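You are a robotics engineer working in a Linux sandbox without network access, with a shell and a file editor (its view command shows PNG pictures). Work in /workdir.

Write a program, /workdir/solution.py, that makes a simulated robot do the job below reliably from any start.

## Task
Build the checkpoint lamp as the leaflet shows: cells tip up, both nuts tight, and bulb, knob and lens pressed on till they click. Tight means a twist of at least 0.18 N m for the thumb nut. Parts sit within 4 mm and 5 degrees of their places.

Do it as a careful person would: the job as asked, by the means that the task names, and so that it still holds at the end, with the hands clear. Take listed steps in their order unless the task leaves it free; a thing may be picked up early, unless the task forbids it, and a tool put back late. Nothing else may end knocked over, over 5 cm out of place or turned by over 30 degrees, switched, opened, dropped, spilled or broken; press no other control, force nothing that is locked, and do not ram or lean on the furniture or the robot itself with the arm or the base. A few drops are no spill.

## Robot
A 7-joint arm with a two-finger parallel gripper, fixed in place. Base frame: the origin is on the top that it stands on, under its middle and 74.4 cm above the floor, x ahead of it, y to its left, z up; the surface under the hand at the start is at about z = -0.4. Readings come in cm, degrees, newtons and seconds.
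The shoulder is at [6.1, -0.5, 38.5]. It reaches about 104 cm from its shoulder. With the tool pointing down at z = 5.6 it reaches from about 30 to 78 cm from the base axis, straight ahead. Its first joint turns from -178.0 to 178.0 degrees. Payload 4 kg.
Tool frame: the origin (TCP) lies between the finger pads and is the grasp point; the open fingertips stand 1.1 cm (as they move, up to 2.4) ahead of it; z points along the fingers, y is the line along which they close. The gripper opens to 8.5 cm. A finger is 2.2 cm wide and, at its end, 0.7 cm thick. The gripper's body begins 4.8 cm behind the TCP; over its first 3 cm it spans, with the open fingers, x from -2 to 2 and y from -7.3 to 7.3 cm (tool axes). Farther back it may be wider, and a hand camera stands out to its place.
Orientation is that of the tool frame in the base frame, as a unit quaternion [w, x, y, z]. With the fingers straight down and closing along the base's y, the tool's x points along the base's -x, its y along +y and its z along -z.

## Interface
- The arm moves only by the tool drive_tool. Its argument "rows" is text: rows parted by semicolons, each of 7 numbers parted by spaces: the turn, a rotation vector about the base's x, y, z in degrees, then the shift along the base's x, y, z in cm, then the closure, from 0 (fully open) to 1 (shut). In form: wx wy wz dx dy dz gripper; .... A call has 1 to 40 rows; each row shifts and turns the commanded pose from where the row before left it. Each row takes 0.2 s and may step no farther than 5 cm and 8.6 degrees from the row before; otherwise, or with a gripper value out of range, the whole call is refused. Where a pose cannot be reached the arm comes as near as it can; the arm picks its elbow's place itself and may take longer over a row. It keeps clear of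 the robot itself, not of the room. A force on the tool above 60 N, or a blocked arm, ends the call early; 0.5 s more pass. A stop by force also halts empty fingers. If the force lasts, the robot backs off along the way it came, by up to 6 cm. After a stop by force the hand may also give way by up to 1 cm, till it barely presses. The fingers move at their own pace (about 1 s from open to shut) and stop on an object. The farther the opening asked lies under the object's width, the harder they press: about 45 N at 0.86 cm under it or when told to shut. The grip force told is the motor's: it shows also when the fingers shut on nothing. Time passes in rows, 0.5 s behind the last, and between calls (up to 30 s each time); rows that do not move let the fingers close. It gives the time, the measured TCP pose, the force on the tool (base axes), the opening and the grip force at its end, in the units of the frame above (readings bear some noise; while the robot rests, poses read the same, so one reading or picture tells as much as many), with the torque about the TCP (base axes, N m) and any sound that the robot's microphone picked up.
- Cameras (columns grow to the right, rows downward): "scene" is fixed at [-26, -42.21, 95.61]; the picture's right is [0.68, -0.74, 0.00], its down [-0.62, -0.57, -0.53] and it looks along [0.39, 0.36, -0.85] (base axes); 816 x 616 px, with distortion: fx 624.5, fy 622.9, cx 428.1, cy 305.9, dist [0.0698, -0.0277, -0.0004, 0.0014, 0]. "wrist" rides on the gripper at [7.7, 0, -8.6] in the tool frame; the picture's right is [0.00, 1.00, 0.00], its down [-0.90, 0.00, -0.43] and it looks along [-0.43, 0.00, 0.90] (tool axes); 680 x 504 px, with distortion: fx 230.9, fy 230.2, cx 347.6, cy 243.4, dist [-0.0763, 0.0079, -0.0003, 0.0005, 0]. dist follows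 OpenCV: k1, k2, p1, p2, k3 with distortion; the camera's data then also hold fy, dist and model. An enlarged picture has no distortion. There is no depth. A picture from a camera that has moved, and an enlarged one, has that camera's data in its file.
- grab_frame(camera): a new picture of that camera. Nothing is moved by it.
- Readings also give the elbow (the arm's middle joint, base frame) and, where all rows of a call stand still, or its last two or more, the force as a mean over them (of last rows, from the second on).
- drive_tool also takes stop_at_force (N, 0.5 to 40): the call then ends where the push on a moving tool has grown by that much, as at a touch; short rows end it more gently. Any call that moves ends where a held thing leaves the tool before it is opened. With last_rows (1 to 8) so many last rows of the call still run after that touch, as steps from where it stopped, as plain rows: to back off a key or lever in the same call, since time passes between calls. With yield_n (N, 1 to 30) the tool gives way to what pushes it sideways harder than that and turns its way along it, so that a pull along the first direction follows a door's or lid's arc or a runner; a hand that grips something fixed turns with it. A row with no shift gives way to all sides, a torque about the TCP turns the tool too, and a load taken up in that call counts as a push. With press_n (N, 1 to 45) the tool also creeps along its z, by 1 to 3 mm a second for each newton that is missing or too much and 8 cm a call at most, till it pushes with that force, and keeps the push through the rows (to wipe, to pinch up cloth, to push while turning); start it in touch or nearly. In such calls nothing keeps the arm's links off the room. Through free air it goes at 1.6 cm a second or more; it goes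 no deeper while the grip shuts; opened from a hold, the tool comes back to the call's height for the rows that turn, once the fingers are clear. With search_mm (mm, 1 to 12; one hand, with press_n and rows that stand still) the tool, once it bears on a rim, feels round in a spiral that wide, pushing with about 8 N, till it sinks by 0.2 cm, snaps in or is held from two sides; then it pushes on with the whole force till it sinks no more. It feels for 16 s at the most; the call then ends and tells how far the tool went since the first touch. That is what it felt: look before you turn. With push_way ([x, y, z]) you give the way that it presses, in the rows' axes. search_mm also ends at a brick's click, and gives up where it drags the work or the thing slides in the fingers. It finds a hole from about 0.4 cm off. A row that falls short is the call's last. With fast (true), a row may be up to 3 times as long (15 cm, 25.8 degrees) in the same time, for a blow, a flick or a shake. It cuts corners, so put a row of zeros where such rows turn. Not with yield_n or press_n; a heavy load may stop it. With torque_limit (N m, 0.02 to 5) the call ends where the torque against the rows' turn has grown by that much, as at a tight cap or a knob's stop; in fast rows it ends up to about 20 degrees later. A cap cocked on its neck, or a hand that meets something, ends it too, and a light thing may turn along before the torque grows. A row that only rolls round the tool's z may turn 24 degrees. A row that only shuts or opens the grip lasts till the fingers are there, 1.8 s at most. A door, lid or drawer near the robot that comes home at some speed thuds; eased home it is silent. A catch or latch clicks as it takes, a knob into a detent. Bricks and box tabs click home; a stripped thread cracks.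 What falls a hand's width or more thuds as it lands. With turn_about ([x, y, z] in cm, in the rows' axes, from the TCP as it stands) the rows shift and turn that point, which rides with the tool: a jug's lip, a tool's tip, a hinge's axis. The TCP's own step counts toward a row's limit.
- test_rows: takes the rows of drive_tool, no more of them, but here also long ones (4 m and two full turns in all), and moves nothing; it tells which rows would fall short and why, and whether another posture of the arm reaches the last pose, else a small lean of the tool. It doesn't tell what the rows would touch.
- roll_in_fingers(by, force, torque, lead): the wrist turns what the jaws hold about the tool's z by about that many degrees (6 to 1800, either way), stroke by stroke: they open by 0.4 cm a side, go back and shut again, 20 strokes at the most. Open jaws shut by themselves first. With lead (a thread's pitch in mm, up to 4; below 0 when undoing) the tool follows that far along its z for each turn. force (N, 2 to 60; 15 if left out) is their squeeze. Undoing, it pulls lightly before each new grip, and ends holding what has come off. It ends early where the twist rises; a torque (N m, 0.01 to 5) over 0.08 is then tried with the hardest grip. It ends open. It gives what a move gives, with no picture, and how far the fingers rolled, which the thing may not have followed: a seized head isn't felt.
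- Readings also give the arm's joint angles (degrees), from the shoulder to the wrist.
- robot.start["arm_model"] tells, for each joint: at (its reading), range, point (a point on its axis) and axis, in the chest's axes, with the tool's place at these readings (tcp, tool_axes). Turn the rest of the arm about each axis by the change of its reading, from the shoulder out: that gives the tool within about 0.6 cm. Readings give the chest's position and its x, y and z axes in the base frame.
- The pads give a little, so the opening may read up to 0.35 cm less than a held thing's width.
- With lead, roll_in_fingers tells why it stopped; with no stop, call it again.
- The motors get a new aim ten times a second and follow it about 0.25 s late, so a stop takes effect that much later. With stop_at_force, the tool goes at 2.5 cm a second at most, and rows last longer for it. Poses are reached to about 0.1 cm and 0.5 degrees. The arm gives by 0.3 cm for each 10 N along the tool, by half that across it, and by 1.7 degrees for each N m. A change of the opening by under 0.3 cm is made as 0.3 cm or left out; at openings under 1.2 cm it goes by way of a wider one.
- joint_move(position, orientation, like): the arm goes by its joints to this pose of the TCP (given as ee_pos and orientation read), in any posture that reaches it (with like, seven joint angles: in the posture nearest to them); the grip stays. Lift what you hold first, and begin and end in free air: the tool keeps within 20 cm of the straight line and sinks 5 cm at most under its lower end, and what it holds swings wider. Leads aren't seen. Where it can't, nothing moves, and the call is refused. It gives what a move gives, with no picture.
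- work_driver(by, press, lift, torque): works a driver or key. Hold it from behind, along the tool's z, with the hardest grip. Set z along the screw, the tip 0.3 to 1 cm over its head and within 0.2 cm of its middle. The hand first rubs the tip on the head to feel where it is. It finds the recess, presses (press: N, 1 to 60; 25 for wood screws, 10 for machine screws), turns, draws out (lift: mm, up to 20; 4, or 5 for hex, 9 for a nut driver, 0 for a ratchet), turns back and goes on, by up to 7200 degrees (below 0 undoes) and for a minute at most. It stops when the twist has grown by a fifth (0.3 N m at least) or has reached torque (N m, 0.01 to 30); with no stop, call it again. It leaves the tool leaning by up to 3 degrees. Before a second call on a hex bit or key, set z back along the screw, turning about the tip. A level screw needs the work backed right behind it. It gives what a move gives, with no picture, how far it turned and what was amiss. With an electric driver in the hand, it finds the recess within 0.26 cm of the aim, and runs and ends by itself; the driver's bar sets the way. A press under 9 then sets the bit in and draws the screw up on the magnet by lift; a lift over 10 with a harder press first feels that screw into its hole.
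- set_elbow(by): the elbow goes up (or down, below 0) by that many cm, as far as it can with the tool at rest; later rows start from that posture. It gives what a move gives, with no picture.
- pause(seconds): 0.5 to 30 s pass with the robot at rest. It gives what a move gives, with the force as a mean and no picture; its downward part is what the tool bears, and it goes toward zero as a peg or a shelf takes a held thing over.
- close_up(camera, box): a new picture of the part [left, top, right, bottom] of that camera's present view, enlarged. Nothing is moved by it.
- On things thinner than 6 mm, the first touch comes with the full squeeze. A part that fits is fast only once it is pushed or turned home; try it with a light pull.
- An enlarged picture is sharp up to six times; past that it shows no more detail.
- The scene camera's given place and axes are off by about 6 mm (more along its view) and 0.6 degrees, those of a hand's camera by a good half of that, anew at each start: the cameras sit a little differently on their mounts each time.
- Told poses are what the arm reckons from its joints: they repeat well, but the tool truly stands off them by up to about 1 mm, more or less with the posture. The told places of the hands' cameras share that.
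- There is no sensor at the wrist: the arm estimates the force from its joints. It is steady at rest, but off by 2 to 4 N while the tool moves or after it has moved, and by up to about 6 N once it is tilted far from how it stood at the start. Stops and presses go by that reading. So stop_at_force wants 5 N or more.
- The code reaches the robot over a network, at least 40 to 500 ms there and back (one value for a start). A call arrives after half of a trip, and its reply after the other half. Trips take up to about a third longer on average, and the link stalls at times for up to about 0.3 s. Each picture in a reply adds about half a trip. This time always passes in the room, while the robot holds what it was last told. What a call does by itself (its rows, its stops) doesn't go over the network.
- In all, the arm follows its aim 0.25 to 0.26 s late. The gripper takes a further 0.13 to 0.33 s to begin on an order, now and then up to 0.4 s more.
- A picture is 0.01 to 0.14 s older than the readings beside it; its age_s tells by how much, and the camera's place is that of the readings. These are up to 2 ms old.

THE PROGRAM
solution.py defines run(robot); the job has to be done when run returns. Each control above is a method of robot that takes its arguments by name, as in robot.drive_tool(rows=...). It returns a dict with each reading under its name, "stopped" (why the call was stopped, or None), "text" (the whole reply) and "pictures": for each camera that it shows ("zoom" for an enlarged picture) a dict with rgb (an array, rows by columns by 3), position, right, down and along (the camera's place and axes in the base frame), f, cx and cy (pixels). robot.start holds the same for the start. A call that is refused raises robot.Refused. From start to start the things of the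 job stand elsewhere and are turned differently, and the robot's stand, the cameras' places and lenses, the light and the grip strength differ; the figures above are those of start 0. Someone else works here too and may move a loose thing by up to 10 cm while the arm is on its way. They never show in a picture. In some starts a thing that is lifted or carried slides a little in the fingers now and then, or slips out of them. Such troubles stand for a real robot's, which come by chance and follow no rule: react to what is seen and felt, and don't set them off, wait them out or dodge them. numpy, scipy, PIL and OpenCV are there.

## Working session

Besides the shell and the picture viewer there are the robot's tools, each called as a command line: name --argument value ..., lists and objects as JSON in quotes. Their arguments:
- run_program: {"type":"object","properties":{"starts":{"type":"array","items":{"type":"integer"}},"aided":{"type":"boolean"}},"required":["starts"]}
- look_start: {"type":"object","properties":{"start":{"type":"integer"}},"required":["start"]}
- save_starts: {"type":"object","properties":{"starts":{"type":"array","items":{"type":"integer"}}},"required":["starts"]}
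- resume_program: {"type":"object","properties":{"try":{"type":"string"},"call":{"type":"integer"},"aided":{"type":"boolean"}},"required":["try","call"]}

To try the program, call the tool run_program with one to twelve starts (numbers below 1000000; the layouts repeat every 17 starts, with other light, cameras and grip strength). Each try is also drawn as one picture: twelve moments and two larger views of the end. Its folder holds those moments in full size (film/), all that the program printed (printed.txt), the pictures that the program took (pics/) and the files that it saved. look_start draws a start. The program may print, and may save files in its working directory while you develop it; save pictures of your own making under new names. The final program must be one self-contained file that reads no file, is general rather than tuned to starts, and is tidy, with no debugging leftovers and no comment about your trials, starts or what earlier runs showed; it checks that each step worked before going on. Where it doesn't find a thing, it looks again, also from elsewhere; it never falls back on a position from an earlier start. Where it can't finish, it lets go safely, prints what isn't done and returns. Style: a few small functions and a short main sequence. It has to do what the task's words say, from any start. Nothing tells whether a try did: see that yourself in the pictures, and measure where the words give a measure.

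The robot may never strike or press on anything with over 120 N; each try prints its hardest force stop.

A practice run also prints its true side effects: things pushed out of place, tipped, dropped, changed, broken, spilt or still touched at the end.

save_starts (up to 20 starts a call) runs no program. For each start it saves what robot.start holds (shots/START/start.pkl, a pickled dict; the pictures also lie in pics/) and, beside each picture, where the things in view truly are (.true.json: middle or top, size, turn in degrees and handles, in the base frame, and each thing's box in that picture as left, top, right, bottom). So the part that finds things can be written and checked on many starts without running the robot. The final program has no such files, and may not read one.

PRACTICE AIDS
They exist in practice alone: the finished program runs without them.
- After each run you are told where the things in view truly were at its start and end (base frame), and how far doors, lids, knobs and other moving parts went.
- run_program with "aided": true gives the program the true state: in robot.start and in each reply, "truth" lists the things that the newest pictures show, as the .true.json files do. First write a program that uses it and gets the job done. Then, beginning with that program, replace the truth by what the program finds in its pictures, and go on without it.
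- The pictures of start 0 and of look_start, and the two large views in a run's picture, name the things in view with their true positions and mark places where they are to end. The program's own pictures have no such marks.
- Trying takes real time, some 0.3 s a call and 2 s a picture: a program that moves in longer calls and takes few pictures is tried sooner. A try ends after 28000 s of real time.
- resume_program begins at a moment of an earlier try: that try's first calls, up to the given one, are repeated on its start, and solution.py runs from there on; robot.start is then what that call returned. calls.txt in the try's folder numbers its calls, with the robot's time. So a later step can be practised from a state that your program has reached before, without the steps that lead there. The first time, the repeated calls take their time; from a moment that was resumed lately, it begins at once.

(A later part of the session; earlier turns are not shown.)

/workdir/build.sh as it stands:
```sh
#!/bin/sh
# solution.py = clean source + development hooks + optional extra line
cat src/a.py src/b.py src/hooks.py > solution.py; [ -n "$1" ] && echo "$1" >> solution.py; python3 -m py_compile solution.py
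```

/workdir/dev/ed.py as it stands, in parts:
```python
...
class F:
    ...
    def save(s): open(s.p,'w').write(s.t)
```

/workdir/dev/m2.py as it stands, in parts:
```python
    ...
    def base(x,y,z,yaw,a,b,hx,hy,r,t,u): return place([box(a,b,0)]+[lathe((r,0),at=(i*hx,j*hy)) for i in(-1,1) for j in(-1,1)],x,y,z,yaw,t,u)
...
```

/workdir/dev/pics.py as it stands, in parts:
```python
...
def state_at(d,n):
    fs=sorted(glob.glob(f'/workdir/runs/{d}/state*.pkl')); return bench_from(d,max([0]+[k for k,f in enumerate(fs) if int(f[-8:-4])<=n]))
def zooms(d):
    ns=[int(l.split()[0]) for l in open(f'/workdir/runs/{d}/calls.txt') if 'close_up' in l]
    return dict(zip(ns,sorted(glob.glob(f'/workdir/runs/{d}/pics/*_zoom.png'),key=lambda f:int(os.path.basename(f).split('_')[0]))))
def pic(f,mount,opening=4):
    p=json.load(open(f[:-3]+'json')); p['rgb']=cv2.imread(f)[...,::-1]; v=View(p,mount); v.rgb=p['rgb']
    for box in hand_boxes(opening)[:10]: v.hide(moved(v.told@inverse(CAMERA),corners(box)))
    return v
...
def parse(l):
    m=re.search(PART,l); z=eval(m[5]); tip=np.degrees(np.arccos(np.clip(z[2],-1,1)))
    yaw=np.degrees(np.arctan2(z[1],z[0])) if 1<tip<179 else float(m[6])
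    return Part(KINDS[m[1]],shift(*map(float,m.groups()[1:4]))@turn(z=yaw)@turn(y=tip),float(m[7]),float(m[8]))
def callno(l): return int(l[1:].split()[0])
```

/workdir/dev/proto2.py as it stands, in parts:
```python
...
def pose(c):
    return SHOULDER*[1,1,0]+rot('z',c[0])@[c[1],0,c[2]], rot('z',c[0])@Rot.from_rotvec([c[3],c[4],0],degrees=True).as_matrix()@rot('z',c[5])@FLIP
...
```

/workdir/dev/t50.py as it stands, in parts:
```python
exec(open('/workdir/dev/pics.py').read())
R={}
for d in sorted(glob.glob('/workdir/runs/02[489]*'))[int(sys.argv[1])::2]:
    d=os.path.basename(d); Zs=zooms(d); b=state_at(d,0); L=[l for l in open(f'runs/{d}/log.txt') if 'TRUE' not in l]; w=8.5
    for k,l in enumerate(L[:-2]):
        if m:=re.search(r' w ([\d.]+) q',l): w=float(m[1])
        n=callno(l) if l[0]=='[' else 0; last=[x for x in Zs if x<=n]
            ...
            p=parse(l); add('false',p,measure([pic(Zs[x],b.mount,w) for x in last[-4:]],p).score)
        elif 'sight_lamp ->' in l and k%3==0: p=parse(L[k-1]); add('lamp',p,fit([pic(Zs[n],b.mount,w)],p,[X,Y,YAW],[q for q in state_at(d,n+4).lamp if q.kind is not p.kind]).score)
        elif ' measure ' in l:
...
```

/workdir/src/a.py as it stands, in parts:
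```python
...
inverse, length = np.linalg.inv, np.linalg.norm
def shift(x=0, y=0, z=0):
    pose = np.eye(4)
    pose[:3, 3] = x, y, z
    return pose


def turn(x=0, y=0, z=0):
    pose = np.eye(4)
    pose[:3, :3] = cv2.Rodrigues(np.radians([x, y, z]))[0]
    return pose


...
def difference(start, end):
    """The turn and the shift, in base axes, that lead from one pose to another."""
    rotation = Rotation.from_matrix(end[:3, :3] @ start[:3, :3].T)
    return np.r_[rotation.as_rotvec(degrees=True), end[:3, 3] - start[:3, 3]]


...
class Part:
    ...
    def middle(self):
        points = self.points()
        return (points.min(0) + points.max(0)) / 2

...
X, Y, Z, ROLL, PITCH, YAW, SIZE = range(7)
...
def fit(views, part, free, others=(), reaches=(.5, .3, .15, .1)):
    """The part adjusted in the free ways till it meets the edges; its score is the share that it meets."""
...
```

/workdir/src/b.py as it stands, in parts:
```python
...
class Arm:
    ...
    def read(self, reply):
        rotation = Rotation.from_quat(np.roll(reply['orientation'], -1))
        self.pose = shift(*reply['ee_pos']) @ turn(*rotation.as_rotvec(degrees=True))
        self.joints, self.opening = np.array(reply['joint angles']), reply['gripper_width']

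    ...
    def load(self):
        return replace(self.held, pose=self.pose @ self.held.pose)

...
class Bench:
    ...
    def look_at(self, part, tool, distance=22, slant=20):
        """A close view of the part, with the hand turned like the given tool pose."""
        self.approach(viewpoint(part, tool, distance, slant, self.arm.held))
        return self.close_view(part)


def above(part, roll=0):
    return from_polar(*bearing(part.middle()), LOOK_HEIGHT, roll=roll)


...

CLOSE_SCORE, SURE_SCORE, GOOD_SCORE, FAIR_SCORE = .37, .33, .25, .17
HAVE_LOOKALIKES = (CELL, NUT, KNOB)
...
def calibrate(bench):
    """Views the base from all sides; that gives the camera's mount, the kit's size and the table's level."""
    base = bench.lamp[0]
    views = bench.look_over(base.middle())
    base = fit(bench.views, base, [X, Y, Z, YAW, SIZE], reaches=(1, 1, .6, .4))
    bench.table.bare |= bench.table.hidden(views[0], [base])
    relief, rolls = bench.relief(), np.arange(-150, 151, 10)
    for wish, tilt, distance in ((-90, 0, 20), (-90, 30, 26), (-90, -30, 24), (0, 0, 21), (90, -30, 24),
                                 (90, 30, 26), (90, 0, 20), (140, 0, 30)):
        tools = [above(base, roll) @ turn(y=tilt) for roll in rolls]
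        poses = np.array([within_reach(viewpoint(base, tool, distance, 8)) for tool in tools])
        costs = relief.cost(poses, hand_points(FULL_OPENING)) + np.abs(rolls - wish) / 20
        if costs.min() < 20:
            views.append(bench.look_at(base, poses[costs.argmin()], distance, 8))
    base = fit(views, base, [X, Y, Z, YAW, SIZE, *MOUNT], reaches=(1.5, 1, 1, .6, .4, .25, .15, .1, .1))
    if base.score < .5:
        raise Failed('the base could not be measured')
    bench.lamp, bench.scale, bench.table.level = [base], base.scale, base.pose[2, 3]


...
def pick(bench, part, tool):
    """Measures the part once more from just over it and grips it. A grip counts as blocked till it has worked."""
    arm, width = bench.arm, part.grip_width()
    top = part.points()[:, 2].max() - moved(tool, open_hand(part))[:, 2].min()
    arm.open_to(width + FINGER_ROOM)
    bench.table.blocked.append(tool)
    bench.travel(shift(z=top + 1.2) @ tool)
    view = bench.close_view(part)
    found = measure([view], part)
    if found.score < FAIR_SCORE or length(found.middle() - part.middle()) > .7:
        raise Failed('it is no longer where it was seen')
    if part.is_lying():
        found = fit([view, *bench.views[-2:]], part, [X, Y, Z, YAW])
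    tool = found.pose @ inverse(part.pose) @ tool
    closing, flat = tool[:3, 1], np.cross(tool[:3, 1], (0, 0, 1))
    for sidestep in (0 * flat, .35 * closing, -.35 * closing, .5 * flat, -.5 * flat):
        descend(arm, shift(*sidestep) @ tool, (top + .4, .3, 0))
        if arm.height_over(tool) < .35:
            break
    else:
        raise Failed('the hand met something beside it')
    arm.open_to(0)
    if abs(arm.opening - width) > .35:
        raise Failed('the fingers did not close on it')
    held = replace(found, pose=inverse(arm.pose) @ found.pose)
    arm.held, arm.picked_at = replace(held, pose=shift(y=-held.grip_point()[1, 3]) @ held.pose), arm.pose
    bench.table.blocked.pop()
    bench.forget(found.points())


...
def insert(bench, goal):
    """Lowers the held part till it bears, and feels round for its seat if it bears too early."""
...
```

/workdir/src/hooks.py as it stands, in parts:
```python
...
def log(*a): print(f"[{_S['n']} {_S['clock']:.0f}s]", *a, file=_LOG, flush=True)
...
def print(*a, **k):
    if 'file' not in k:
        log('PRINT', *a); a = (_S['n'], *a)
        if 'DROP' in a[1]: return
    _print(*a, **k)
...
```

```bash
cd /workdir; cat > dev/t51.py <<'E'
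exec(open('/workdir/dev/pics.py').read())
rng=np.random.default_rng(0); R=[]
SCH=[(.5,.3,.15,.1),(1,1,.5,.3,.15,.1),(2,1.5,1,1,.5,.3,.15,.1)]
for d in sorted(glob.glob('/workdir/runs/02[89]*'))[int(sys.argv[1])::2]:
    d=os.path.basename(d); Zs=zooms(d); b=state_at(d,0); L=[l for l in open(f'runs/{d}/log.txt') if 'TRUE' not in l]; w=8.5
    for k,l in enumerate(L[:-2]):
        if m:=re.search(r' w ([\d.]+) q',l): w=float(m[1])
        if 'sight_lamp ->' in l and k%4==0:
            n=callno(l); p=parse(L[k-1]); v=pic(Zs[n],b.mount,w); o=[q for q in state_at(d,n+4).lamp if q.kind is not p.kind]; t=fit([v],p,[X,Y,YAW],o)
            if t.score<.55: continue
            for _ in range(3):
                M=shift(*rng.uniform(-1,1,2))@p.pose@turn(z=rng.uniform(-4,4))@inverse(p.pose); row=[]
                for s in SCH:
                    r=fit([v],replace(p,pose=M@p.pose),[X,Y,YAW],[replace(q,pose=M@q.pose) for q in o],s); e=difference(r.pose,t.pose); row.append((r.score,length(e[3:])+abs(e[2])/8))
                R.append(row)
np.save(f'/tmp/b{sys.argv[1]}.npy',R)
E
(python3 dev/t51.py 0 & python3 dev/t51.py 1; wait); python3 - <<'E'
import numpy as np
R=np.vstack([np.load(f'/tmp/b{k}.npy') for k in(0,1)]); print(len(R))
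for c in ([0],[1],[2],[0,1],[0,2],[0,1,2]):
    x=R[:,c]; x=x[np.arange(len(x)),x[...,0].argmax(1)]; bad=x[:,1]>.15
    print(c,'bad',bad.sum(),np.sort(x[bad,0])[::-1][:6].round(2),x[bad][np.argsort(-x[bad,0])][:6,1].round(2),'good min',x[~bad,0].min().round(2))
E
```

```text
324
[0] bad 210 [0.58 0.58 0.57 0.56 0.56 0.55] [0.45 0.8  0.19 0.72 0.42 0.18] good min 0.59
[1] bad 8 [0.45 0.42 0.41 0.38 0.38 0.36] [0.47 0.51 0.94 0.41 0.43 0.58] good min 0.56
[2] bad 0 [] [] good min 0.56
[0, 1] bad 8 [0.45 0.45 0.42 0.41 0.39 0.37] [0.47 0.51 0.83 0.94 0.47 0.61] good min 0.56
[0, 2] bad 0 [] [] good min 0.56
[0, 1, 2] bad 0 [] [] good min 0.56
```

```bash
cd /workdir; cat > /tmp/e.py <<'E'
import sys; sys.path.insert(0,'/workdir/dev'); from ed import *
b=F('b')
b.sub('''    for _ in range(3):
        deck = bench.deck()
        others = [part for part in bench.lamp if part is not deck]
        found = fit([bench.look_at(deck, above(deck, roll), 26, 8)], deck, [X, Y, YAW], others)
        settled = found.score > .5
''','''    for enough in (.55, .45, .35):
        deck = bench.deck()
        others = [part for part in bench.lamp if part is not deck]
        view = bench.look_at(deck, above(deck, roll), 26, 8)
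        found = fit([view], deck, [X, Y, YAW], others, reaches=(2, 1.5, 1, 1, .5, .3, .15, .1))
        settled = found.score > enough
''')
b.sub('if base.score < .5:','if base.score < .45:')
b.sub('= .37, .33, .25, .17','= .38, .34, .25, .17')
b.sub('if found.score < FAIR_SCORE or length(found.middle() - part.middle()) > .7','if found.score < .12 or length(found.middle() - part.middle()) > .7')
b.save()
E
python3 /tmp/e.py
./build.sh 'def _run(robot):
    arm = Arm(robot); width = arm.opening; top = arm.pose; base = shift(z=-.42) @ top
    for k in range(30):
        s = arm.call("roll_in_fingers", by=140 if k else 70, force=15, torque=.35, lead=1.25)
        if s: break
        arm.closure = 1 - arm.opening / FULL_OPENING
        arm.go(base @ turn(z=-70))'
```

```text
(no output)
```

resume_program --try "029_start306" --call 362

```text
start 306: the program ran to its end; ended at 1161 s after 33 calls; force stops 0; side effects: none; picture: runs/030_start306/film.png
truly, at the start (base frame, cm): lamp base middle [27.7, -8.7, 4.3], turned -108.0 degrees; lamp cell middle [14.2, -32.8, 2.4], turned -26.0 degrees; lamp cell middle [33.2, -48.2, 2.4], turned -16.0 degrees; lamp cell middle [32.6, -26.6, 2.4], turned 71.0 degrees; lamp cell middle [19.9, -23.8, 2.4], turned -54.0 degrees; lamp cover middle [39.9, 19.9, 2.3], turned -133.0 degrees; reflector ring middle [20.6, 35.7, 0.5], turned 48.0 degrees; thumb nut middle [14.2, 12.0, 0.4], turned -17.0 degrees; thumb nut middle [18.9, 20.2, 0.4], turned 76.0 degrees; plug-in bulb middle [1.6, -27.9, 0.6], turned 34.0 degrees; amber lens middle [23.9, -34.7, 4.3], turned 117.0 degrees; switch knob middle [41.6, 2.4, 0.4], turned -164.0 degrees; leaflet middle [51.9, -17.6, 12.4], turned -97.0 degrees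; bulb block middle [19.9, -45.3, 0.6], turned -98.0 degrees
truly, at the end (base frame, cm): lamp base middle [29.8, -9.4, 4.3], turned -111.0 degrees; lamp cover middle [29.9, -9.4, 7.0], turned 69.0 degrees; reflector ring middle [20.6, 35.7, 0.5], turned 48.0 degrees; thumb nut middle [27.1, -16.4, 8.3], turned -144.0 degrees; thumb nut middle [32.4, -2.4, 8.3], turned -56.0 degrees; plug-in bulb middle [1.6, -27.9, 0.6], turned 34.0 degrees; amber lens middle [23.9, -34.7, 4.3], turned 117.0 degrees; switch knob middle [41.6, 2.4, 0.4], turned -164.0 degrees; leaflet middle [51.9, -17.6, 12.4], turned -97.0 degrees
```

```bash
cd /workdir; sed -E 's/ +/ /g; s/, /,/g; s/ \. / /; s/torque=0.35 //; s/fingers rolled: //; s/ \/ strokes//' runs/030_start306/log.txt | cut -c1-150 | sed -n '1,8p;24,34p'
```

```text
[1 932s] roll_ by=70 [32.46,-2.39,10.78] F [0.3,-0.5,1.1] Tz -0.12 w 3.8 q [-1,35,6,141,-34,6,-31] 70.0: 2
[2 936s] drive 17 [32.47,-2.41,10.46] F [-1.7,-0.5,0.8] Tz -0.09 w 3.8 q [-8,36,-4,140,35,5,40] 
[3 946s] roll_ by=140 [32.42,-2.35,10.4] F [-0.8,1.0,0.9] Tz -0.19 w 3.72 q [-1,36,6,140,-34,5,-32] 140.0: 2
[4 950s] drive 17 [32.51,-2.36,10.37] F [-1.1,-0.5,0.6] Tz -0.1 w 3.72 q [-9,36,-5,140,35,5,39] 
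[5 960s] roll_ by=140 [32.44,-2.45,10.38] F [0.1,0.2,0.7] Tz -0.06 w 3.76 q [-2,36,5,140,-33,5,-31] 140.0: 2
[6 964s] drive 17 [32.44,-2.23,10.34] F [-0.2,0.9,2.0] Tz -0.09 w 3.76 q [-9,36,-5,140,36,5,39] 
[7 973s] roll_ by=140 [32.44,-2.45,10.3] F [0.3,0.4,1.8] Tz -0.13 w 3.8 q [-3,36,4,141,-33,4,-32] 140.0: 2
[8 977s] drive 17 [32.46,-2.27,10.28] F [-0.5,-0.4,2.3] Tz -0.11 w 3.8 q [-8,36,-4,141,36,4,39] 
[24 1087s] drive 17 [32.45,-2.28,10.33] F [-1.0,-0.2,0.7] Tz -0.06 w 3.8 q [-7,36,-3,141,37,3,38] 
[25 1097s] roll_ by=140 [32.55,-2.32,10.39] F [-0.7,0.1,1.4] Tz -0.04 w 3.8 q [-1,36,5,141,-33,4,-33] 140.0: 2
[26 1101s] drive 17 [32.53,-2.32,10.35] F [-0.4,-0.3,1.1] Tz -0.01 w 3.8 q [-8,36,-4,140,36,5,38] 
[27 1110s] roll_ by=140 [32.46,-2.42,10.29] F [-0.6,-0.5,1.3] Tz -0.17 w 3.76 q [-2,36,5,141,-32,4,-33] 140.0: 2
[28 1115s] drive 17 [32.42,-2.45,10.48] F [-0.9,-0.2,1.4] Tz -0.13 w 3.76 q [-8,36,-4,141,36,5,37] 
[29 1124s] roll_ by=140 [32.41,-2.25,10.44] F [-1.3,-0.9,1.7] Tz -0.06 w 3.8 q [-1,35,5,141,-33,4,-33] 140.0: 2
[30 1129s] drive 17 [32.38,-2.4,10.45] F [-0.8,-0.3,0.9] Tz -0.08 w 3.8 q [-9,36,-5,140,37,5,38] 
[31 1138s] roll_ by=140 [32.46,-2.32,10.45] F [-1.5,0.7,0.5] Tz 0.13 w 3.8 q [-1,35,5,141,-32,5,-33] 140.0: 2
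[32 1142s] drive 17 [32.45,-2.32,10.42] F [-1.7,0.7,2.0] Tz -0.03 w 3.8 q [-8,36,-5,140,36,6,38] 
[33 1161s] roll_ by=140 [32.44,-2.34,10.35] F [-0.9,-0.1,1.5] Tz 0.12 w 3.76 q [-5,36,0,140,-3,4,-3] 108.0: 3 / stopped: the twist at the wrist rose t
[33 1161s] end real 818 cpu 1
```

```bash
cd /workdir && wc -l src/*.py && cat src/b.py
```

```text
  473 src/a.py
 1013 src/b.py
   19 src/drops.py
   92 src/hooks.py
   23 src/lay.py
 1620 total


# ---------------------------------------------------------------- the arm

SHOULDER = np.array([6, 0, 38.5])
UPPER_ARM, FOREARM, HAND = 42.1, 31.4, 31
NEAREST, FARTHEST = 24.6, 71.5
FULL_OPENING, FINGER_ROOM = 8.53, .8
DOWN = turn(x=180)
CAMERA = shift(7.65, 0, -8.65) @ turn(y=-25.5) @ turn(z=90)
STAND = [((-13, 12.5), (-13, 22), (0, 10.3)), ((-12, 0), (10, 22), (0, 100))]


def fingertip(opening):
    return np.sqrt(32.5 - (opening / 2 - .6) ** 2) - 3.3


def hand_boxes(opening):
    """Boxes round the fingers, the gripper's body, the camera and the wrist, in the tool frame."""
    pad, tip = opening / 2, fingertip(opening)
    half = [((-1.1, 1.1), (pad, pad + .75), (tip - 1.8, tip)), ((-1.4, 1.4), (pad, pad + 1.6), (tip - 4, tip - 1.6)),
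            ((-2, 2), (pad, pad + 3.4), (-6, tip - 4)), ((-2, 2), (0, 6.3 + opening / 8), (-9, -4.8)),
            ((-3.8, 3.8), (0, 4.3), (-12, -7.3)), ((4, 10), (0, 1.5), (-12, -7.8)),
            ((-6, 8), (0, 5), (-18, -12)), ((-6, 6), (0, 6), (-38, -22))]
    return [(x, (side * y[0], side * y[1]), z) for x, y, z in half for side in (1, -1)]


def corners(box):
    return np.array(list(product(*box)))


def hand_points(opening):
    return np.vstack([corners([np.linspace(*span, 3) for span in box]) for box in hand_boxes(opening)])


def wrist(poses):
    return poses[..., :3, 3] - HAND * poses[..., :3, 2] - SHOULDER


def posture(poses):
    """The joint angles for each pose, with the elbow up and the forearm little twisted."""
    x, y, z = wrist(poses).T
    reach = np.clip(length([x, y, z], axis=0), NEAREST - 5, FARTHEST)
    heading = np.arctan2(y, x)
    bend = np.arccos((reach ** 2 - UPPER_ARM ** 2 - FOREARM ** 2) / (2 * UPPER_ARM * FOREARM))
    lean = np.arctan2(np.hypot(x, y), z) - np.arcsin(FOREARM * np.sin(bend) / reach)
    forearm = Rotation.from_euler('ZY', np.c_[heading, lean + bend])
    hand = np.moveaxis(forearm.inv().as_matrix() @ poses[:, :3, :3], 0, -1)
    twist = np.arctan(hand[1, 2] / (hand[0, 2] + 1e-9))
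    flex = np.arctan2(hand[0, 2] * np.cos(twist) + hand[1, 2] * np.sin(twist), hand[2, 2])
    roll = np.arctan2(hand[0, 1] - hand[1, 0], -hand[0, 0] - hand[1, 1]) - twist
    return np.degrees([heading, lean, 0 * x, bend, -twist, flex, -roll]).T


def tool_pose(joints):
    heading, lean, swivel, bend, twist, flex, roll = joints
    upper_arm = shift(*SHOULDER) @ turn(z=heading) @ turn(y=lean) @ shift(z=UPPER_ARM)
    forearm = upper_arm @ turn(z=-swivel) @ turn(y=bend) @ shift(z=FOREARM)
    return forearm @ turn(z=-twist) @ turn(y=flex) @ turn(z=180 - roll) @ shift(z=HAND)


def postures_between(start, end):
    """Postures on the way from one to another that keep the tool from swinging wide."""
    middle, place = (start + end) / 2, (tool_pose(start) + tool_pose(end))[:3, 3] / 2
    if length(tool_pose(middle)[:3, 3] - place) < 4:
        return []
    carrying = np.eye(7)[[0, 1, 3]]
    middle += optimize.least_squares(lambda change: tool_pose(middle + change @ carrying)[:3, 3] - place,
                                     (-1, -1, -1), bounds=(-30, (30, 30, max(144 - middle[3], 0)))).x @ carrying
    return [*postures_between(start, middle), middle, *postures_between(middle, end)]


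def strain(poses):
    """How awkward each pose is for the arm; 100 or more if it, or the way up from it, is out of reach."""
    lean = 1 + poses[:, 2, 2]
    barred = lean > .65
    for height in (16, 12, 9, 6, 3, 0):
        raised = shift(z=height) @ poses
        reach, (twist, flex, roll) = length(wrist(raised), axis=1), posture(raised).T[4:]
        barred |= (reach < NEAREST) | (reach > FARTHEST) | (abs(flex) > 110)
        barred |= (np.maximum(abs(roll), abs(roll + twist)) > 155) | (abs(twist) > 82) & (abs(flex) > 30)
    return 100 * barred + (roll / 130) ** 4 + (twist / 120) ** 2 + 8 * lean + (lean / .45) ** 4


def elbow(poses):
    """Where the elbow stands over the table for each pose, and how much room it needs to swing about."""
    heading, lean, _, _, twist, flex, _ = np.radians(posture(poses)).T
    place = SHOULDER[:2] + UPPER_ARM * (np.sin(lean) * [np.cos(heading), np.sin(heading)]).T
    return place, 14 + 20 * abs(np.sin(twist) * np.sin(flex))


def similarity(poses, grip):
    """For each tool pose: 1 if it puts the fingers much where this grip does, 2 if it leans like it too."""
    _, closing, pointing = np.abs((poses[:, :3, :3] * grip[:3, :3]).sum(1)).T
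    return (apart(poses[:, :3, 3], grip[:3, 3]) < 3) * (closing > .9) * (1 + (pointing > .97))


def within_reach(pose):
    """The pose, shifted level as little as the arm needs."""
    x, y, z = wrist(pose)
    limits = np.sqrt(np.maximum(np.square((NEAREST, FARTHEST)) - z ** 2, 100))
    factor = np.clip(np.hypot(x, y), *limits) / np.hypot(x, y) - 1
    return shift(factor * x, factor * y) @ pose


def bearing(point):
    x, y = point[:2] - SHOULDER[:2]
    return np.degrees(np.arctan2(y, x)), np.hypot(x, y)


def from_polar(heading, radius, height, lean_x=0, lean_y=0, roll=0):
    place = shift(*SHOULDER[:2]) @ turn(z=heading) @ shift(radius, 0, height)
    return place @ turn(lean_x, lean_y) @ turn(z=roll) @ DOWN


def to_polar(pose):
    heading, radius = bearing(pose[:3, 3])
    own = turn(z=-heading) @ pose @ DOWN
    roll = np.degrees(np.arctan2(own[1, 0] - own[0, 1], own[0, 0] + own[1, 1]))
    return np.r_[heading, radius, pose[2, 3], difference(turn(z=roll), own)[:2], roll]


def sweep(start, end):
    """Poses from start to end, straight where far from the robot and round it where near."""
    first, last = to_polar(start), to_polar(end)
    change = np.abs(last - first)
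    count = int(max((change[0] + length(change[3:5]) + change[5]) / 7,
                    length(difference(start, end)[3:]) / 2.5)) + 1
    poses = []
    for share in np.arange(1, count) / count:
        polar = first + share * (last - first)
        chord = bearing((start + share * (end - start))[:3, 3])[1]
        polar[1] = max(chord, (1 - share) * min(first[1], 32) + share * min(last[1], 32))
        poses.append(within_reach(from_polar(*polar)))
    return poses + [end]


def reaching_lean(radius):
    return -np.clip((radius - 22) / 2, 0, 20)


def upright(pose):
    """A pose over this one without its lean, but for a lean that adds to the reach."""
    heading, radius, height, _, lean, roll = to_polar(pose)
    plain = from_polar(heading, radius, height, 0, np.clip(lean, reaching_lean(radius), 0), roll)
    x, y, _ = (wrist(pose) - wrist(plain)) / 2
    return within_reach(shift(x, y, .6 * np.hypot(x, y)) @ plain)


def route(start, end):
    """Short stretches of poses: the hand comes upright, crosses over, and leans as it is to end."""
    if len(sweep(start, end)) < 6:
        return [sweep(start, end)]
    crossing = sweep(upright(start), upright(end))
    return [sweep(start, upright(start)), *np.array_split(crossing, len(crossing) // 10 + 1), sweep(upright(end), end)]


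def at_height(pose, height):
    return shift(z=height - pose[2, 3]) @ pose


class Arm:
    """The robot with its latest readings and the part that it holds, in the tool frame."""

    def __init__(self, robot):
        self.robot, self.closure, self.clicked = robot, 0, False
        self.held, self.picked_at, self.lost = None, None, {}
        self.read(robot.start)

    def read(self, reply):
        rotation = Rotation.from_quat(np.roll(reply['orientation'], -1))
        self.pose = shift(*reply['ee_pos']) @ turn(*rotation.as_rotvec(degrees=True))
        self.joints, self.opening = np.array(reply['joint angles']), reply['gripper_width']
< truncated lines 221-713 >
... spot):
    """The poses in which a part may be let go at a spot of the lamp; the cover's pin has to be within reach."""
    seat = shift(z=kind.drop) @ bench.deck().at(*spot)
    if kind is COVER:
        handy = min(NEAREST + 2, bearing(seat[:3, 3])[1])
        return np.array([way for way in (seat, seat @ turn(z=180)) if bearing((way @ shift(*PIN))[:3, 3])[1] > handy])
    return np.array([seat @ turn(z=spin) for spin in kind.hold.spins])


def prospects(relief, part, places, goals):
    """For each pose of the part on its side: how awkward it would be to right it at one of the goals."""
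    regrips = [shift(z=part.kind.hold.height) @ turn(z=spin) @ DOWN @ turn(y=tilt) @ shift(z=-2)
               for spin, tilt in ((180, -45), (180, -55), (0, 55))]
    return np.min([relief.cost(places @ regrip, open_hand(part)) + relief.cost(goals @ regrip, open_hand(part)).min()
                   for regrip in regrips], axis=0)


def free_places(bench, relief, part, tipped, goals):
    """The best poses in the open to set the part down in, tipped by that much, and their costs."""
    table, radius = bench.table, length(part.points() - part.middle(), axis=1).max()
    room = table.lookup(table.depth(relief.likely < table.level + .5), HANDY_SPOTS) - radius
    margin = table.lookup(table.depth(table.top()), HANDY_SPOTS)
    way = apart(HANDY_SPOTS, part.middle()) + apart(HANDY_SPOTS, bench.lamp[0].middle())
    costs = way / 20 + 10 * np.maximum(1 - room, 0) - np.minimum(room, 4) - np.minimum(margin, 16) / 2
    costs += np.maximum(apart(HANDY_SPOTS, bench.lamp[0].middle()) - KIT_RADIUS + 10, 0) ** 2
    spots = np.argsort(costs)[:30]
    rests = [resting(part.kind, part.scale, table.level, tipped, yaw).pose for yaw in range(0, 360, 15)]
    places = np.array([shift(*spot) @ rest for spot in HANDY_SPOTS[spots] for rest in rests])
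    costs = np.repeat(costs[spots] - costs.min(), len(rests))
    if tipped == 90:
        costs += prospects(relief, part, places, goals)
    best = np.argsort(costs)[:144]
    if tipped:
        return np.vstack([places[best], places[best] @ turn(z=180)]), np.tile(costs[best], 2)
    return places[best], costs[best]


def detours(bench, relief, part, goals):
    """Plans toward a better grip: a part on its head is laid down, one on its side is stood up or moved as it lies."""
    if part.tipped() <= 90 and part.kind is not BULB:
        places, costs = free_places(bench, relief, part, 0, goals)
        yield from plans(relief, part, places, costs + DETOUR_COST)
    if part.tipped() >= 90 or part.kind is BULB:
        tipped = 70 if part.kind is RING and part.tipped() > 90 else 90
        places, costs = free_places(bench, relief, part, tipped, goals)
        costs += DETOUR_COST * (.5 if part.kind is BULB else 3)
        yield from plans(relief, part, places, costs)
        for hold in makeshift_holds(part):
            yield from plans(relief, part.held_by(hold), places, costs + DETOUR_COST)


def direct_plans(relief, part, goals):
    """Plans that take the part straight to its seat. Only cells and the bulb may be righted on the way."""
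    may_lean = part.kind in (CELL, BULB) or not (part.kind is NUT or part.tipped())
    return [plan for plan in plans(relief, part, goals) if may_lean or plan.put[2, 2] < -.999]


def descend(arm, goal, heights):
    """Goes down over the goal by stages, aiming anew at each; tells whether it met something."""
    return any(arm.feel(shift(z=height) @ goal) for height in heights)


def pick(bench, part, tool):
    """Measures the part once more from just over it and grips it. A grip counts as blocked till it has worked."""
    arm, width = bench.arm, part.grip_width()
    top = part.points()[:, 2].max() - moved(tool, open_hand(part))[:, 2].min()
    arm.open_to(width + FINGER_ROOM)
    bench.table.blocked.append(tool)
    bench.travel(shift(z=top + 1.2) @ tool)
    view = bench.close_view(part)
    found = measure([view], part)
    if found.score < .12 or length(found.middle() - part.middle()) > .7:
        raise Failed('it is no longer where it was seen')
    if part.is_lying():
        found = fit([view, *bench.views[-2:]], part, [X, Y, Z, YAW])
    tool = found.pose @ inverse(part.pose) @ tool
    closing, flat = tool[:3, 1], np.cross(tool[:3, 1], (0, 0, 1))
    for sidestep in (0 * flat, .35 * closing, -.35 * closing, .5 * flat, -.5 * flat):
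        descend(arm, shift(*sidestep) @ tool, (top + .4, .3, 0))
        if arm.height_over(tool) < .35:
            break
    else:
        raise Failed('the hand met something beside it')
    arm.open_to(0)
    if abs(arm.opening - width) > .35:
        raise Failed('the fingers did not close on it')
    held = replace(found, pose=inverse(arm.pose) @ found.pose)
    arm.held, arm.picked_at = replace(held, pose=shift(y=-held.grip_point()[1, 3]) @ held.pose), arm.pose
    bench.table.blocked.pop()
    bench.forget(found.points())


def set_down(bench, tool):
    arm = bench.arm
    bench.travel(shift(z=2) @ tool)
    if not arm.feel(shift(z=-1.5) @ tool):
        raise Failed('there is nothing to set it on')
    arm.let_go()
    arm.feel(within_reach(arm.pose @ shift(z=-2.5)), pace=1)


def look_again(bench):
    """Looks anew at the place where the hand has been."""
    place = at_height(bench.arm.pose, 0)
    bench.forget(moved(place, lathe(None, (13, 0), (13, 6)).points))
    bench.look_over(place[:3, 3])


def tall_neighbours(bench, part):
    """The lens if it stands near the part: it is the one loose part that reaches up to the gripper's body."""
    lens = part.kind is not LENS and find_loose(bench, bench.views, LENS, part.middle(), 30)
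    return [lens] if lens and lens.score > FAIR_SCORE else []


def fetch(bench, kind, spot):
    """Takes a part so that it can be put on its spot; tells the tool's pose there."""
    for detours_made in range(5):
        part = locate(bench, kind)
        bench.table.bare |= bench.table.hidden(bench.views[-1], [part])
        relief = Relief(bench.table, bench.lamp + tall_neighbours(bench, part))
        goals = seats(bench, kind, spot)
        direct, roundabout = cheapest(direct_plans(relief, part, goals)), cheapest(detours(bench, relief, part, goals))
        if direct.cost < roundabout.cost + 20 * detours_made:
            pick(bench, part, direct.pick)
            return direct.put
        pick(bench, roundabout.part, roundabout.pick)
        set_down(bench, roundabout.put)
        look_again(bench)
    raise Failed('it could not be gripped as needed')


def cover_in_hand(bench):
    """The held cover as the camera sees it; it can turn round its socket between the fingers."""
    arm = bench.arm
    seen = fit([bench.close_view(arm.load(), 1)], arm.load(), [X, Y, Z, YAW], reaches=(1, .5, .3, .2, .1))
    if seen.score < .4:
        raise Failed('it has slid in the fingers')
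    return replace(arm.held, pose=arm.held.pose @ turn(z=difference(arm.load().pose, seen.pose)[2]))


def stud_offset(bench, spot, tool):
    """How far the stud stands off the middle of its hole in the cover."""
    stud = Part(STUD, bench.deck().at(*spot), bench.scale)
    found = fit([bench.look_at(stud, tool, 18)], stud, [X, Y], reaches=(.25, .15, .1, .05))
    return (found.pose - stud.pose)[:3, 3]


def aim(bench, spot, tool):
    """The tool's pose, turned much like the given one, that puts the held part on its spot."""
    arm, kind = bench.arm, bench.arm.held.kind
    if kind is COVER:
        bench.travel(shift(z=kind.entry + 3) @ tool)
        arm.held = cover_in_hand(bench)
    else:
        sight_lamp(bench, to_polar(tool)[5])
    goals = seats(bench, kind, spot) @ inverse(arm.held.pose)
    if kind is NUT:
        goals = shift(*stud_offset(bench, spot, tool)) @ goals
    return min(goals, key=lambda goal: length(difference(goal, tool)[:3]))


def insert(bench, goal):
    """Lowers the held part till it bears, and feels round for its seat if it bears too early."""
    arm, kind = bench.arm, bench.arm.held.kind
    entry = kind.entry * bench.scale - kind.drop
    bench.travel(shift(z=entry + 2) @ goal)
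    arm.clicked = False
    touched = descend(arm, goal, (entry + 1.2, entry + .7, entry + .3, 0 if kind.drop else -.8))
    if not touched and not kind.drop:
        raise Failed('it met no seat')
    entered = min(.75 * entry, MOST_SLIDE)
    if arm.height_over(goal) > entered:
        arm.press(10, search_mm=4)
    if arm.height_over(goal) > (MOST_SLIDE if kind is LENS else entered):
        raise Failed('it does not go in')


def leave(bench):
    bench.arm.let_go()


def push_on_top(bench, part):
    """Presses on the middle of a part's top with the shut fingers."""
    arm, top = bench.arm, part.points()[:, 2].max()
    tools = np.array([from_polar(*bearing(part.middle()), top, 0, lean, roll) @ shift(z=-fingertip(0))
                      for lean in range(-15, 16, 5) for roll in range(-120, 121, 20)])
    tool = tools[bench.relief().cost(tools, hand_points(0)).argmin()]
    bench.travel(shift(z=1.5) @ tool)
    arm.open_to(0)
    descend(arm, tool, (1, -.5))
    for force in (32, 45, 45):
        if not arm.clicked and arm.height_over(tool) > -.4:
            arm.press(force)


def click_home(bench):
    """Presses the part till it clicks: gently in the grip, then from above, since it would slide in the fingers."""
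    arm, part = bench.arm, bench.lamp[-1]
    grip, origin = arm.pose, arm.picked_at
    if not arm.clicked:
        arm.press(20)
    arm.let_go()
    if not arm.clicked:
        push_on_top(bench, part)
    if not arm.clicked:
        pick(bench, part, grip)
        arm.picked_at = origin
        raise Failed('it does not click')


def screw_tight(bench):
    """Rolls the nut down to well over the twist that is needed; asks for less if the pads keep slipping."""
    arm = bench.arm
    seated = bench.lamp[-1].pose @ inverse(arm.held.pose)
    width, arm.held = arm.opening, None
    for torque in 4 * [.35] + 4 * [.25]:
        stopped = arm.call('roll_in_fingers', by=1800, force=15, torque=torque, lead=2.5)
        arm.open_to(width + FINGER_ROOM)
        if 'torque asked' in stopped:
            return
        arm.feel(at_height(arm.pose, seated[2, 3] + .3))
    raise Failed('it does not come tight')


def inspect(bench):
    """Looks whether the lamp's newest part sits as it should, from other sides too if need be."""
    sight_lamp(bench)
    *others, part = bench.lamp
    for roll in (0, 80, -80):
        found = measure([bench.look_at(part, above(part, roll), 26)], part, others)
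        if found.score > FAIR_SCORE and length(found.middle() - part.middle()) < .35:
            return
    raise Failed('it does not sit on its place')


def install(bench, kind, spot, fasten):
    tool = fetch(bench, kind, spot)
    goal = aim(bench, spot, tool)
    insert(bench, goal)
    bench.lamp.append(Part(kind, shift(z=-kind.drop) @ goal @ bench.arm.held.pose, bench.scale))
    try:
        fasten(bench)
        inspect(bench)
    except (Failed, bench.arm.robot.Refused):
        bench.lamp.pop()
        raise
    bench.table.blocked.clear()


def stud_room(poses, scale):
    """How far both studs stand beyond the nearest place that an upright hand can reach."""
    studs = moved(poses, np.array([(*stud, 0) for stud in STUDS]) * scale)
    return length((studs - SHOULDER)[..., :2], axis=-1).min(-1) - NEAREST


def better_place(bench):
    """A pose near the one in which the base was found, with more room at the studs."""
    moves = np.array([move for move in product(np.arange(-4, 4.1, .5), np.arange(-4, 4.1, .5), range(-24, 25, 4))
                      if length(move[:2]) < 4.1])
    goals = np.array([shift(x, y) @ bench.home @ turn(z=yaw) for x, y, yaw in moves])
    lack = np.interp(stud_room(goals, bench.scale), (-8, 0, 2, 3.2), (400, 40, 2.4, 0))
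    rim = corners([np.linspace(-12.7, 12.7, 26), np.linspace(-8.2, 8.2, 17), [.5]]) * bench.scale
    crowding = (bench.table.lookup(Relief(bench.table, []).sure, moved(goals, rim)) > bench.table.level + .5).sum(1)
    return goals[np.argmin(lack + crowding + length(moves / (1, 1, 6), axis=1) ** 2 / 3)]


def slide_base(bench, goal):
    """Slides the base with two fingers that stand loosely in its bores; a second pull takes up the arm's give."""
    arm, base = bench.arm, bench.lamp[0]
    plan = cheapest(plan for plan in plans(Relief(bench.table, []), base, goal[None]) if plan.pick[2, 2] < -.9)
    arm.open_to(base.grip_width() + 1.8)
    bench.travel(shift(z=3) @ plan.pick)
    if fit([bench.close_view(base)], base, [X, Y]).score < .4 or descend(arm, plan.pick, (2, 0)):
        raise Failed('it is no longer where it was seen')
    arm.open_to(base.grip_width() + .35)
    arm.feel(plan.put, 30)
    arm.feel(plan.put, 30)
    arm.open_to(base.grip_width() + 1.8)
    bench.lamp = [replace(base, pose=goal)]
    sight_lamp(bench)


def find_base(bench):
    survey(bench)
    calibrate(bench)
    bench.home = bench.lamp[0].pose


def make_room(bench):
    if stud_room(bench.lamp[0].pose, bench.scale) < 1.8:
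        slide_base(bench, better_place(bench))
    if stud_room(bench.lamp[0].pose, bench.scale) < 0:
        raise Failed('its studs are too near the robot')


def free_hand(bench):
    """Lets go; what the hand has lifted goes back to where it was taken."""
    arm = bench.arm
    if arm.held and length(difference(arm.pose, arm.picked_at)[3:]) > .5:
        set_down(bench, arm.picked_at)
    else:
        arm.let_go()


def recover(bench):
    """Frees the hand, and rises to look at what has happened."""
    free_hand(bench)
    look_again(bench)
    if bench.home is not None:
        with suppress(Failed):
            sight_lamp(bench)


def persist(bench, name, step, *arguments):
    """Tries a step till it works; tells whether it did."""
    for attempt in range(10):
        try:
            if attempt:
                recover(bench)
            step(bench, *arguments)
            return True
        except (Failed, bench.arm.robot.Refused) as failure:
            print(f'{name}: {failure}')
    return False


def withdraw(bench):
    free_hand(bench)
    bench.travel(from_polar(0, 30, 40))


STEPS = [('finding the base', find_base),
         ('placing the base', make_room),
         *[('cell', install, CELL, (*bore, 1.8), leave) for bore in BORES],
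         ('cover', install, COVER, (0, 0, BASE_DECK), leave),
         *[('thumb nut', install, NUT, (*stud, COVER_DECK), screw_tight) for stud in STUDS],
         ('reflector ring', install, RING, (0, 0, COVER_DECK), leave),
         ('bulb', install, BULB, (0, 0, 4.56), click_home),
         ('knob', install, KNOB, (*PIN, COVER_DECK), click_home),
         ('lens', install, LENS, (0, 0, COVER_DECK), click_home)]


def run(robot):
    bench, steps = Bench(robot), list(STEPS)
    while steps and persist(bench, *steps[0]):
        steps.pop(0)
    persist(bench, 'hand', withdraw)
    print('Not done: ' + ', '.join(step[0] for step in steps) if steps else 'The lamp is built.')
```

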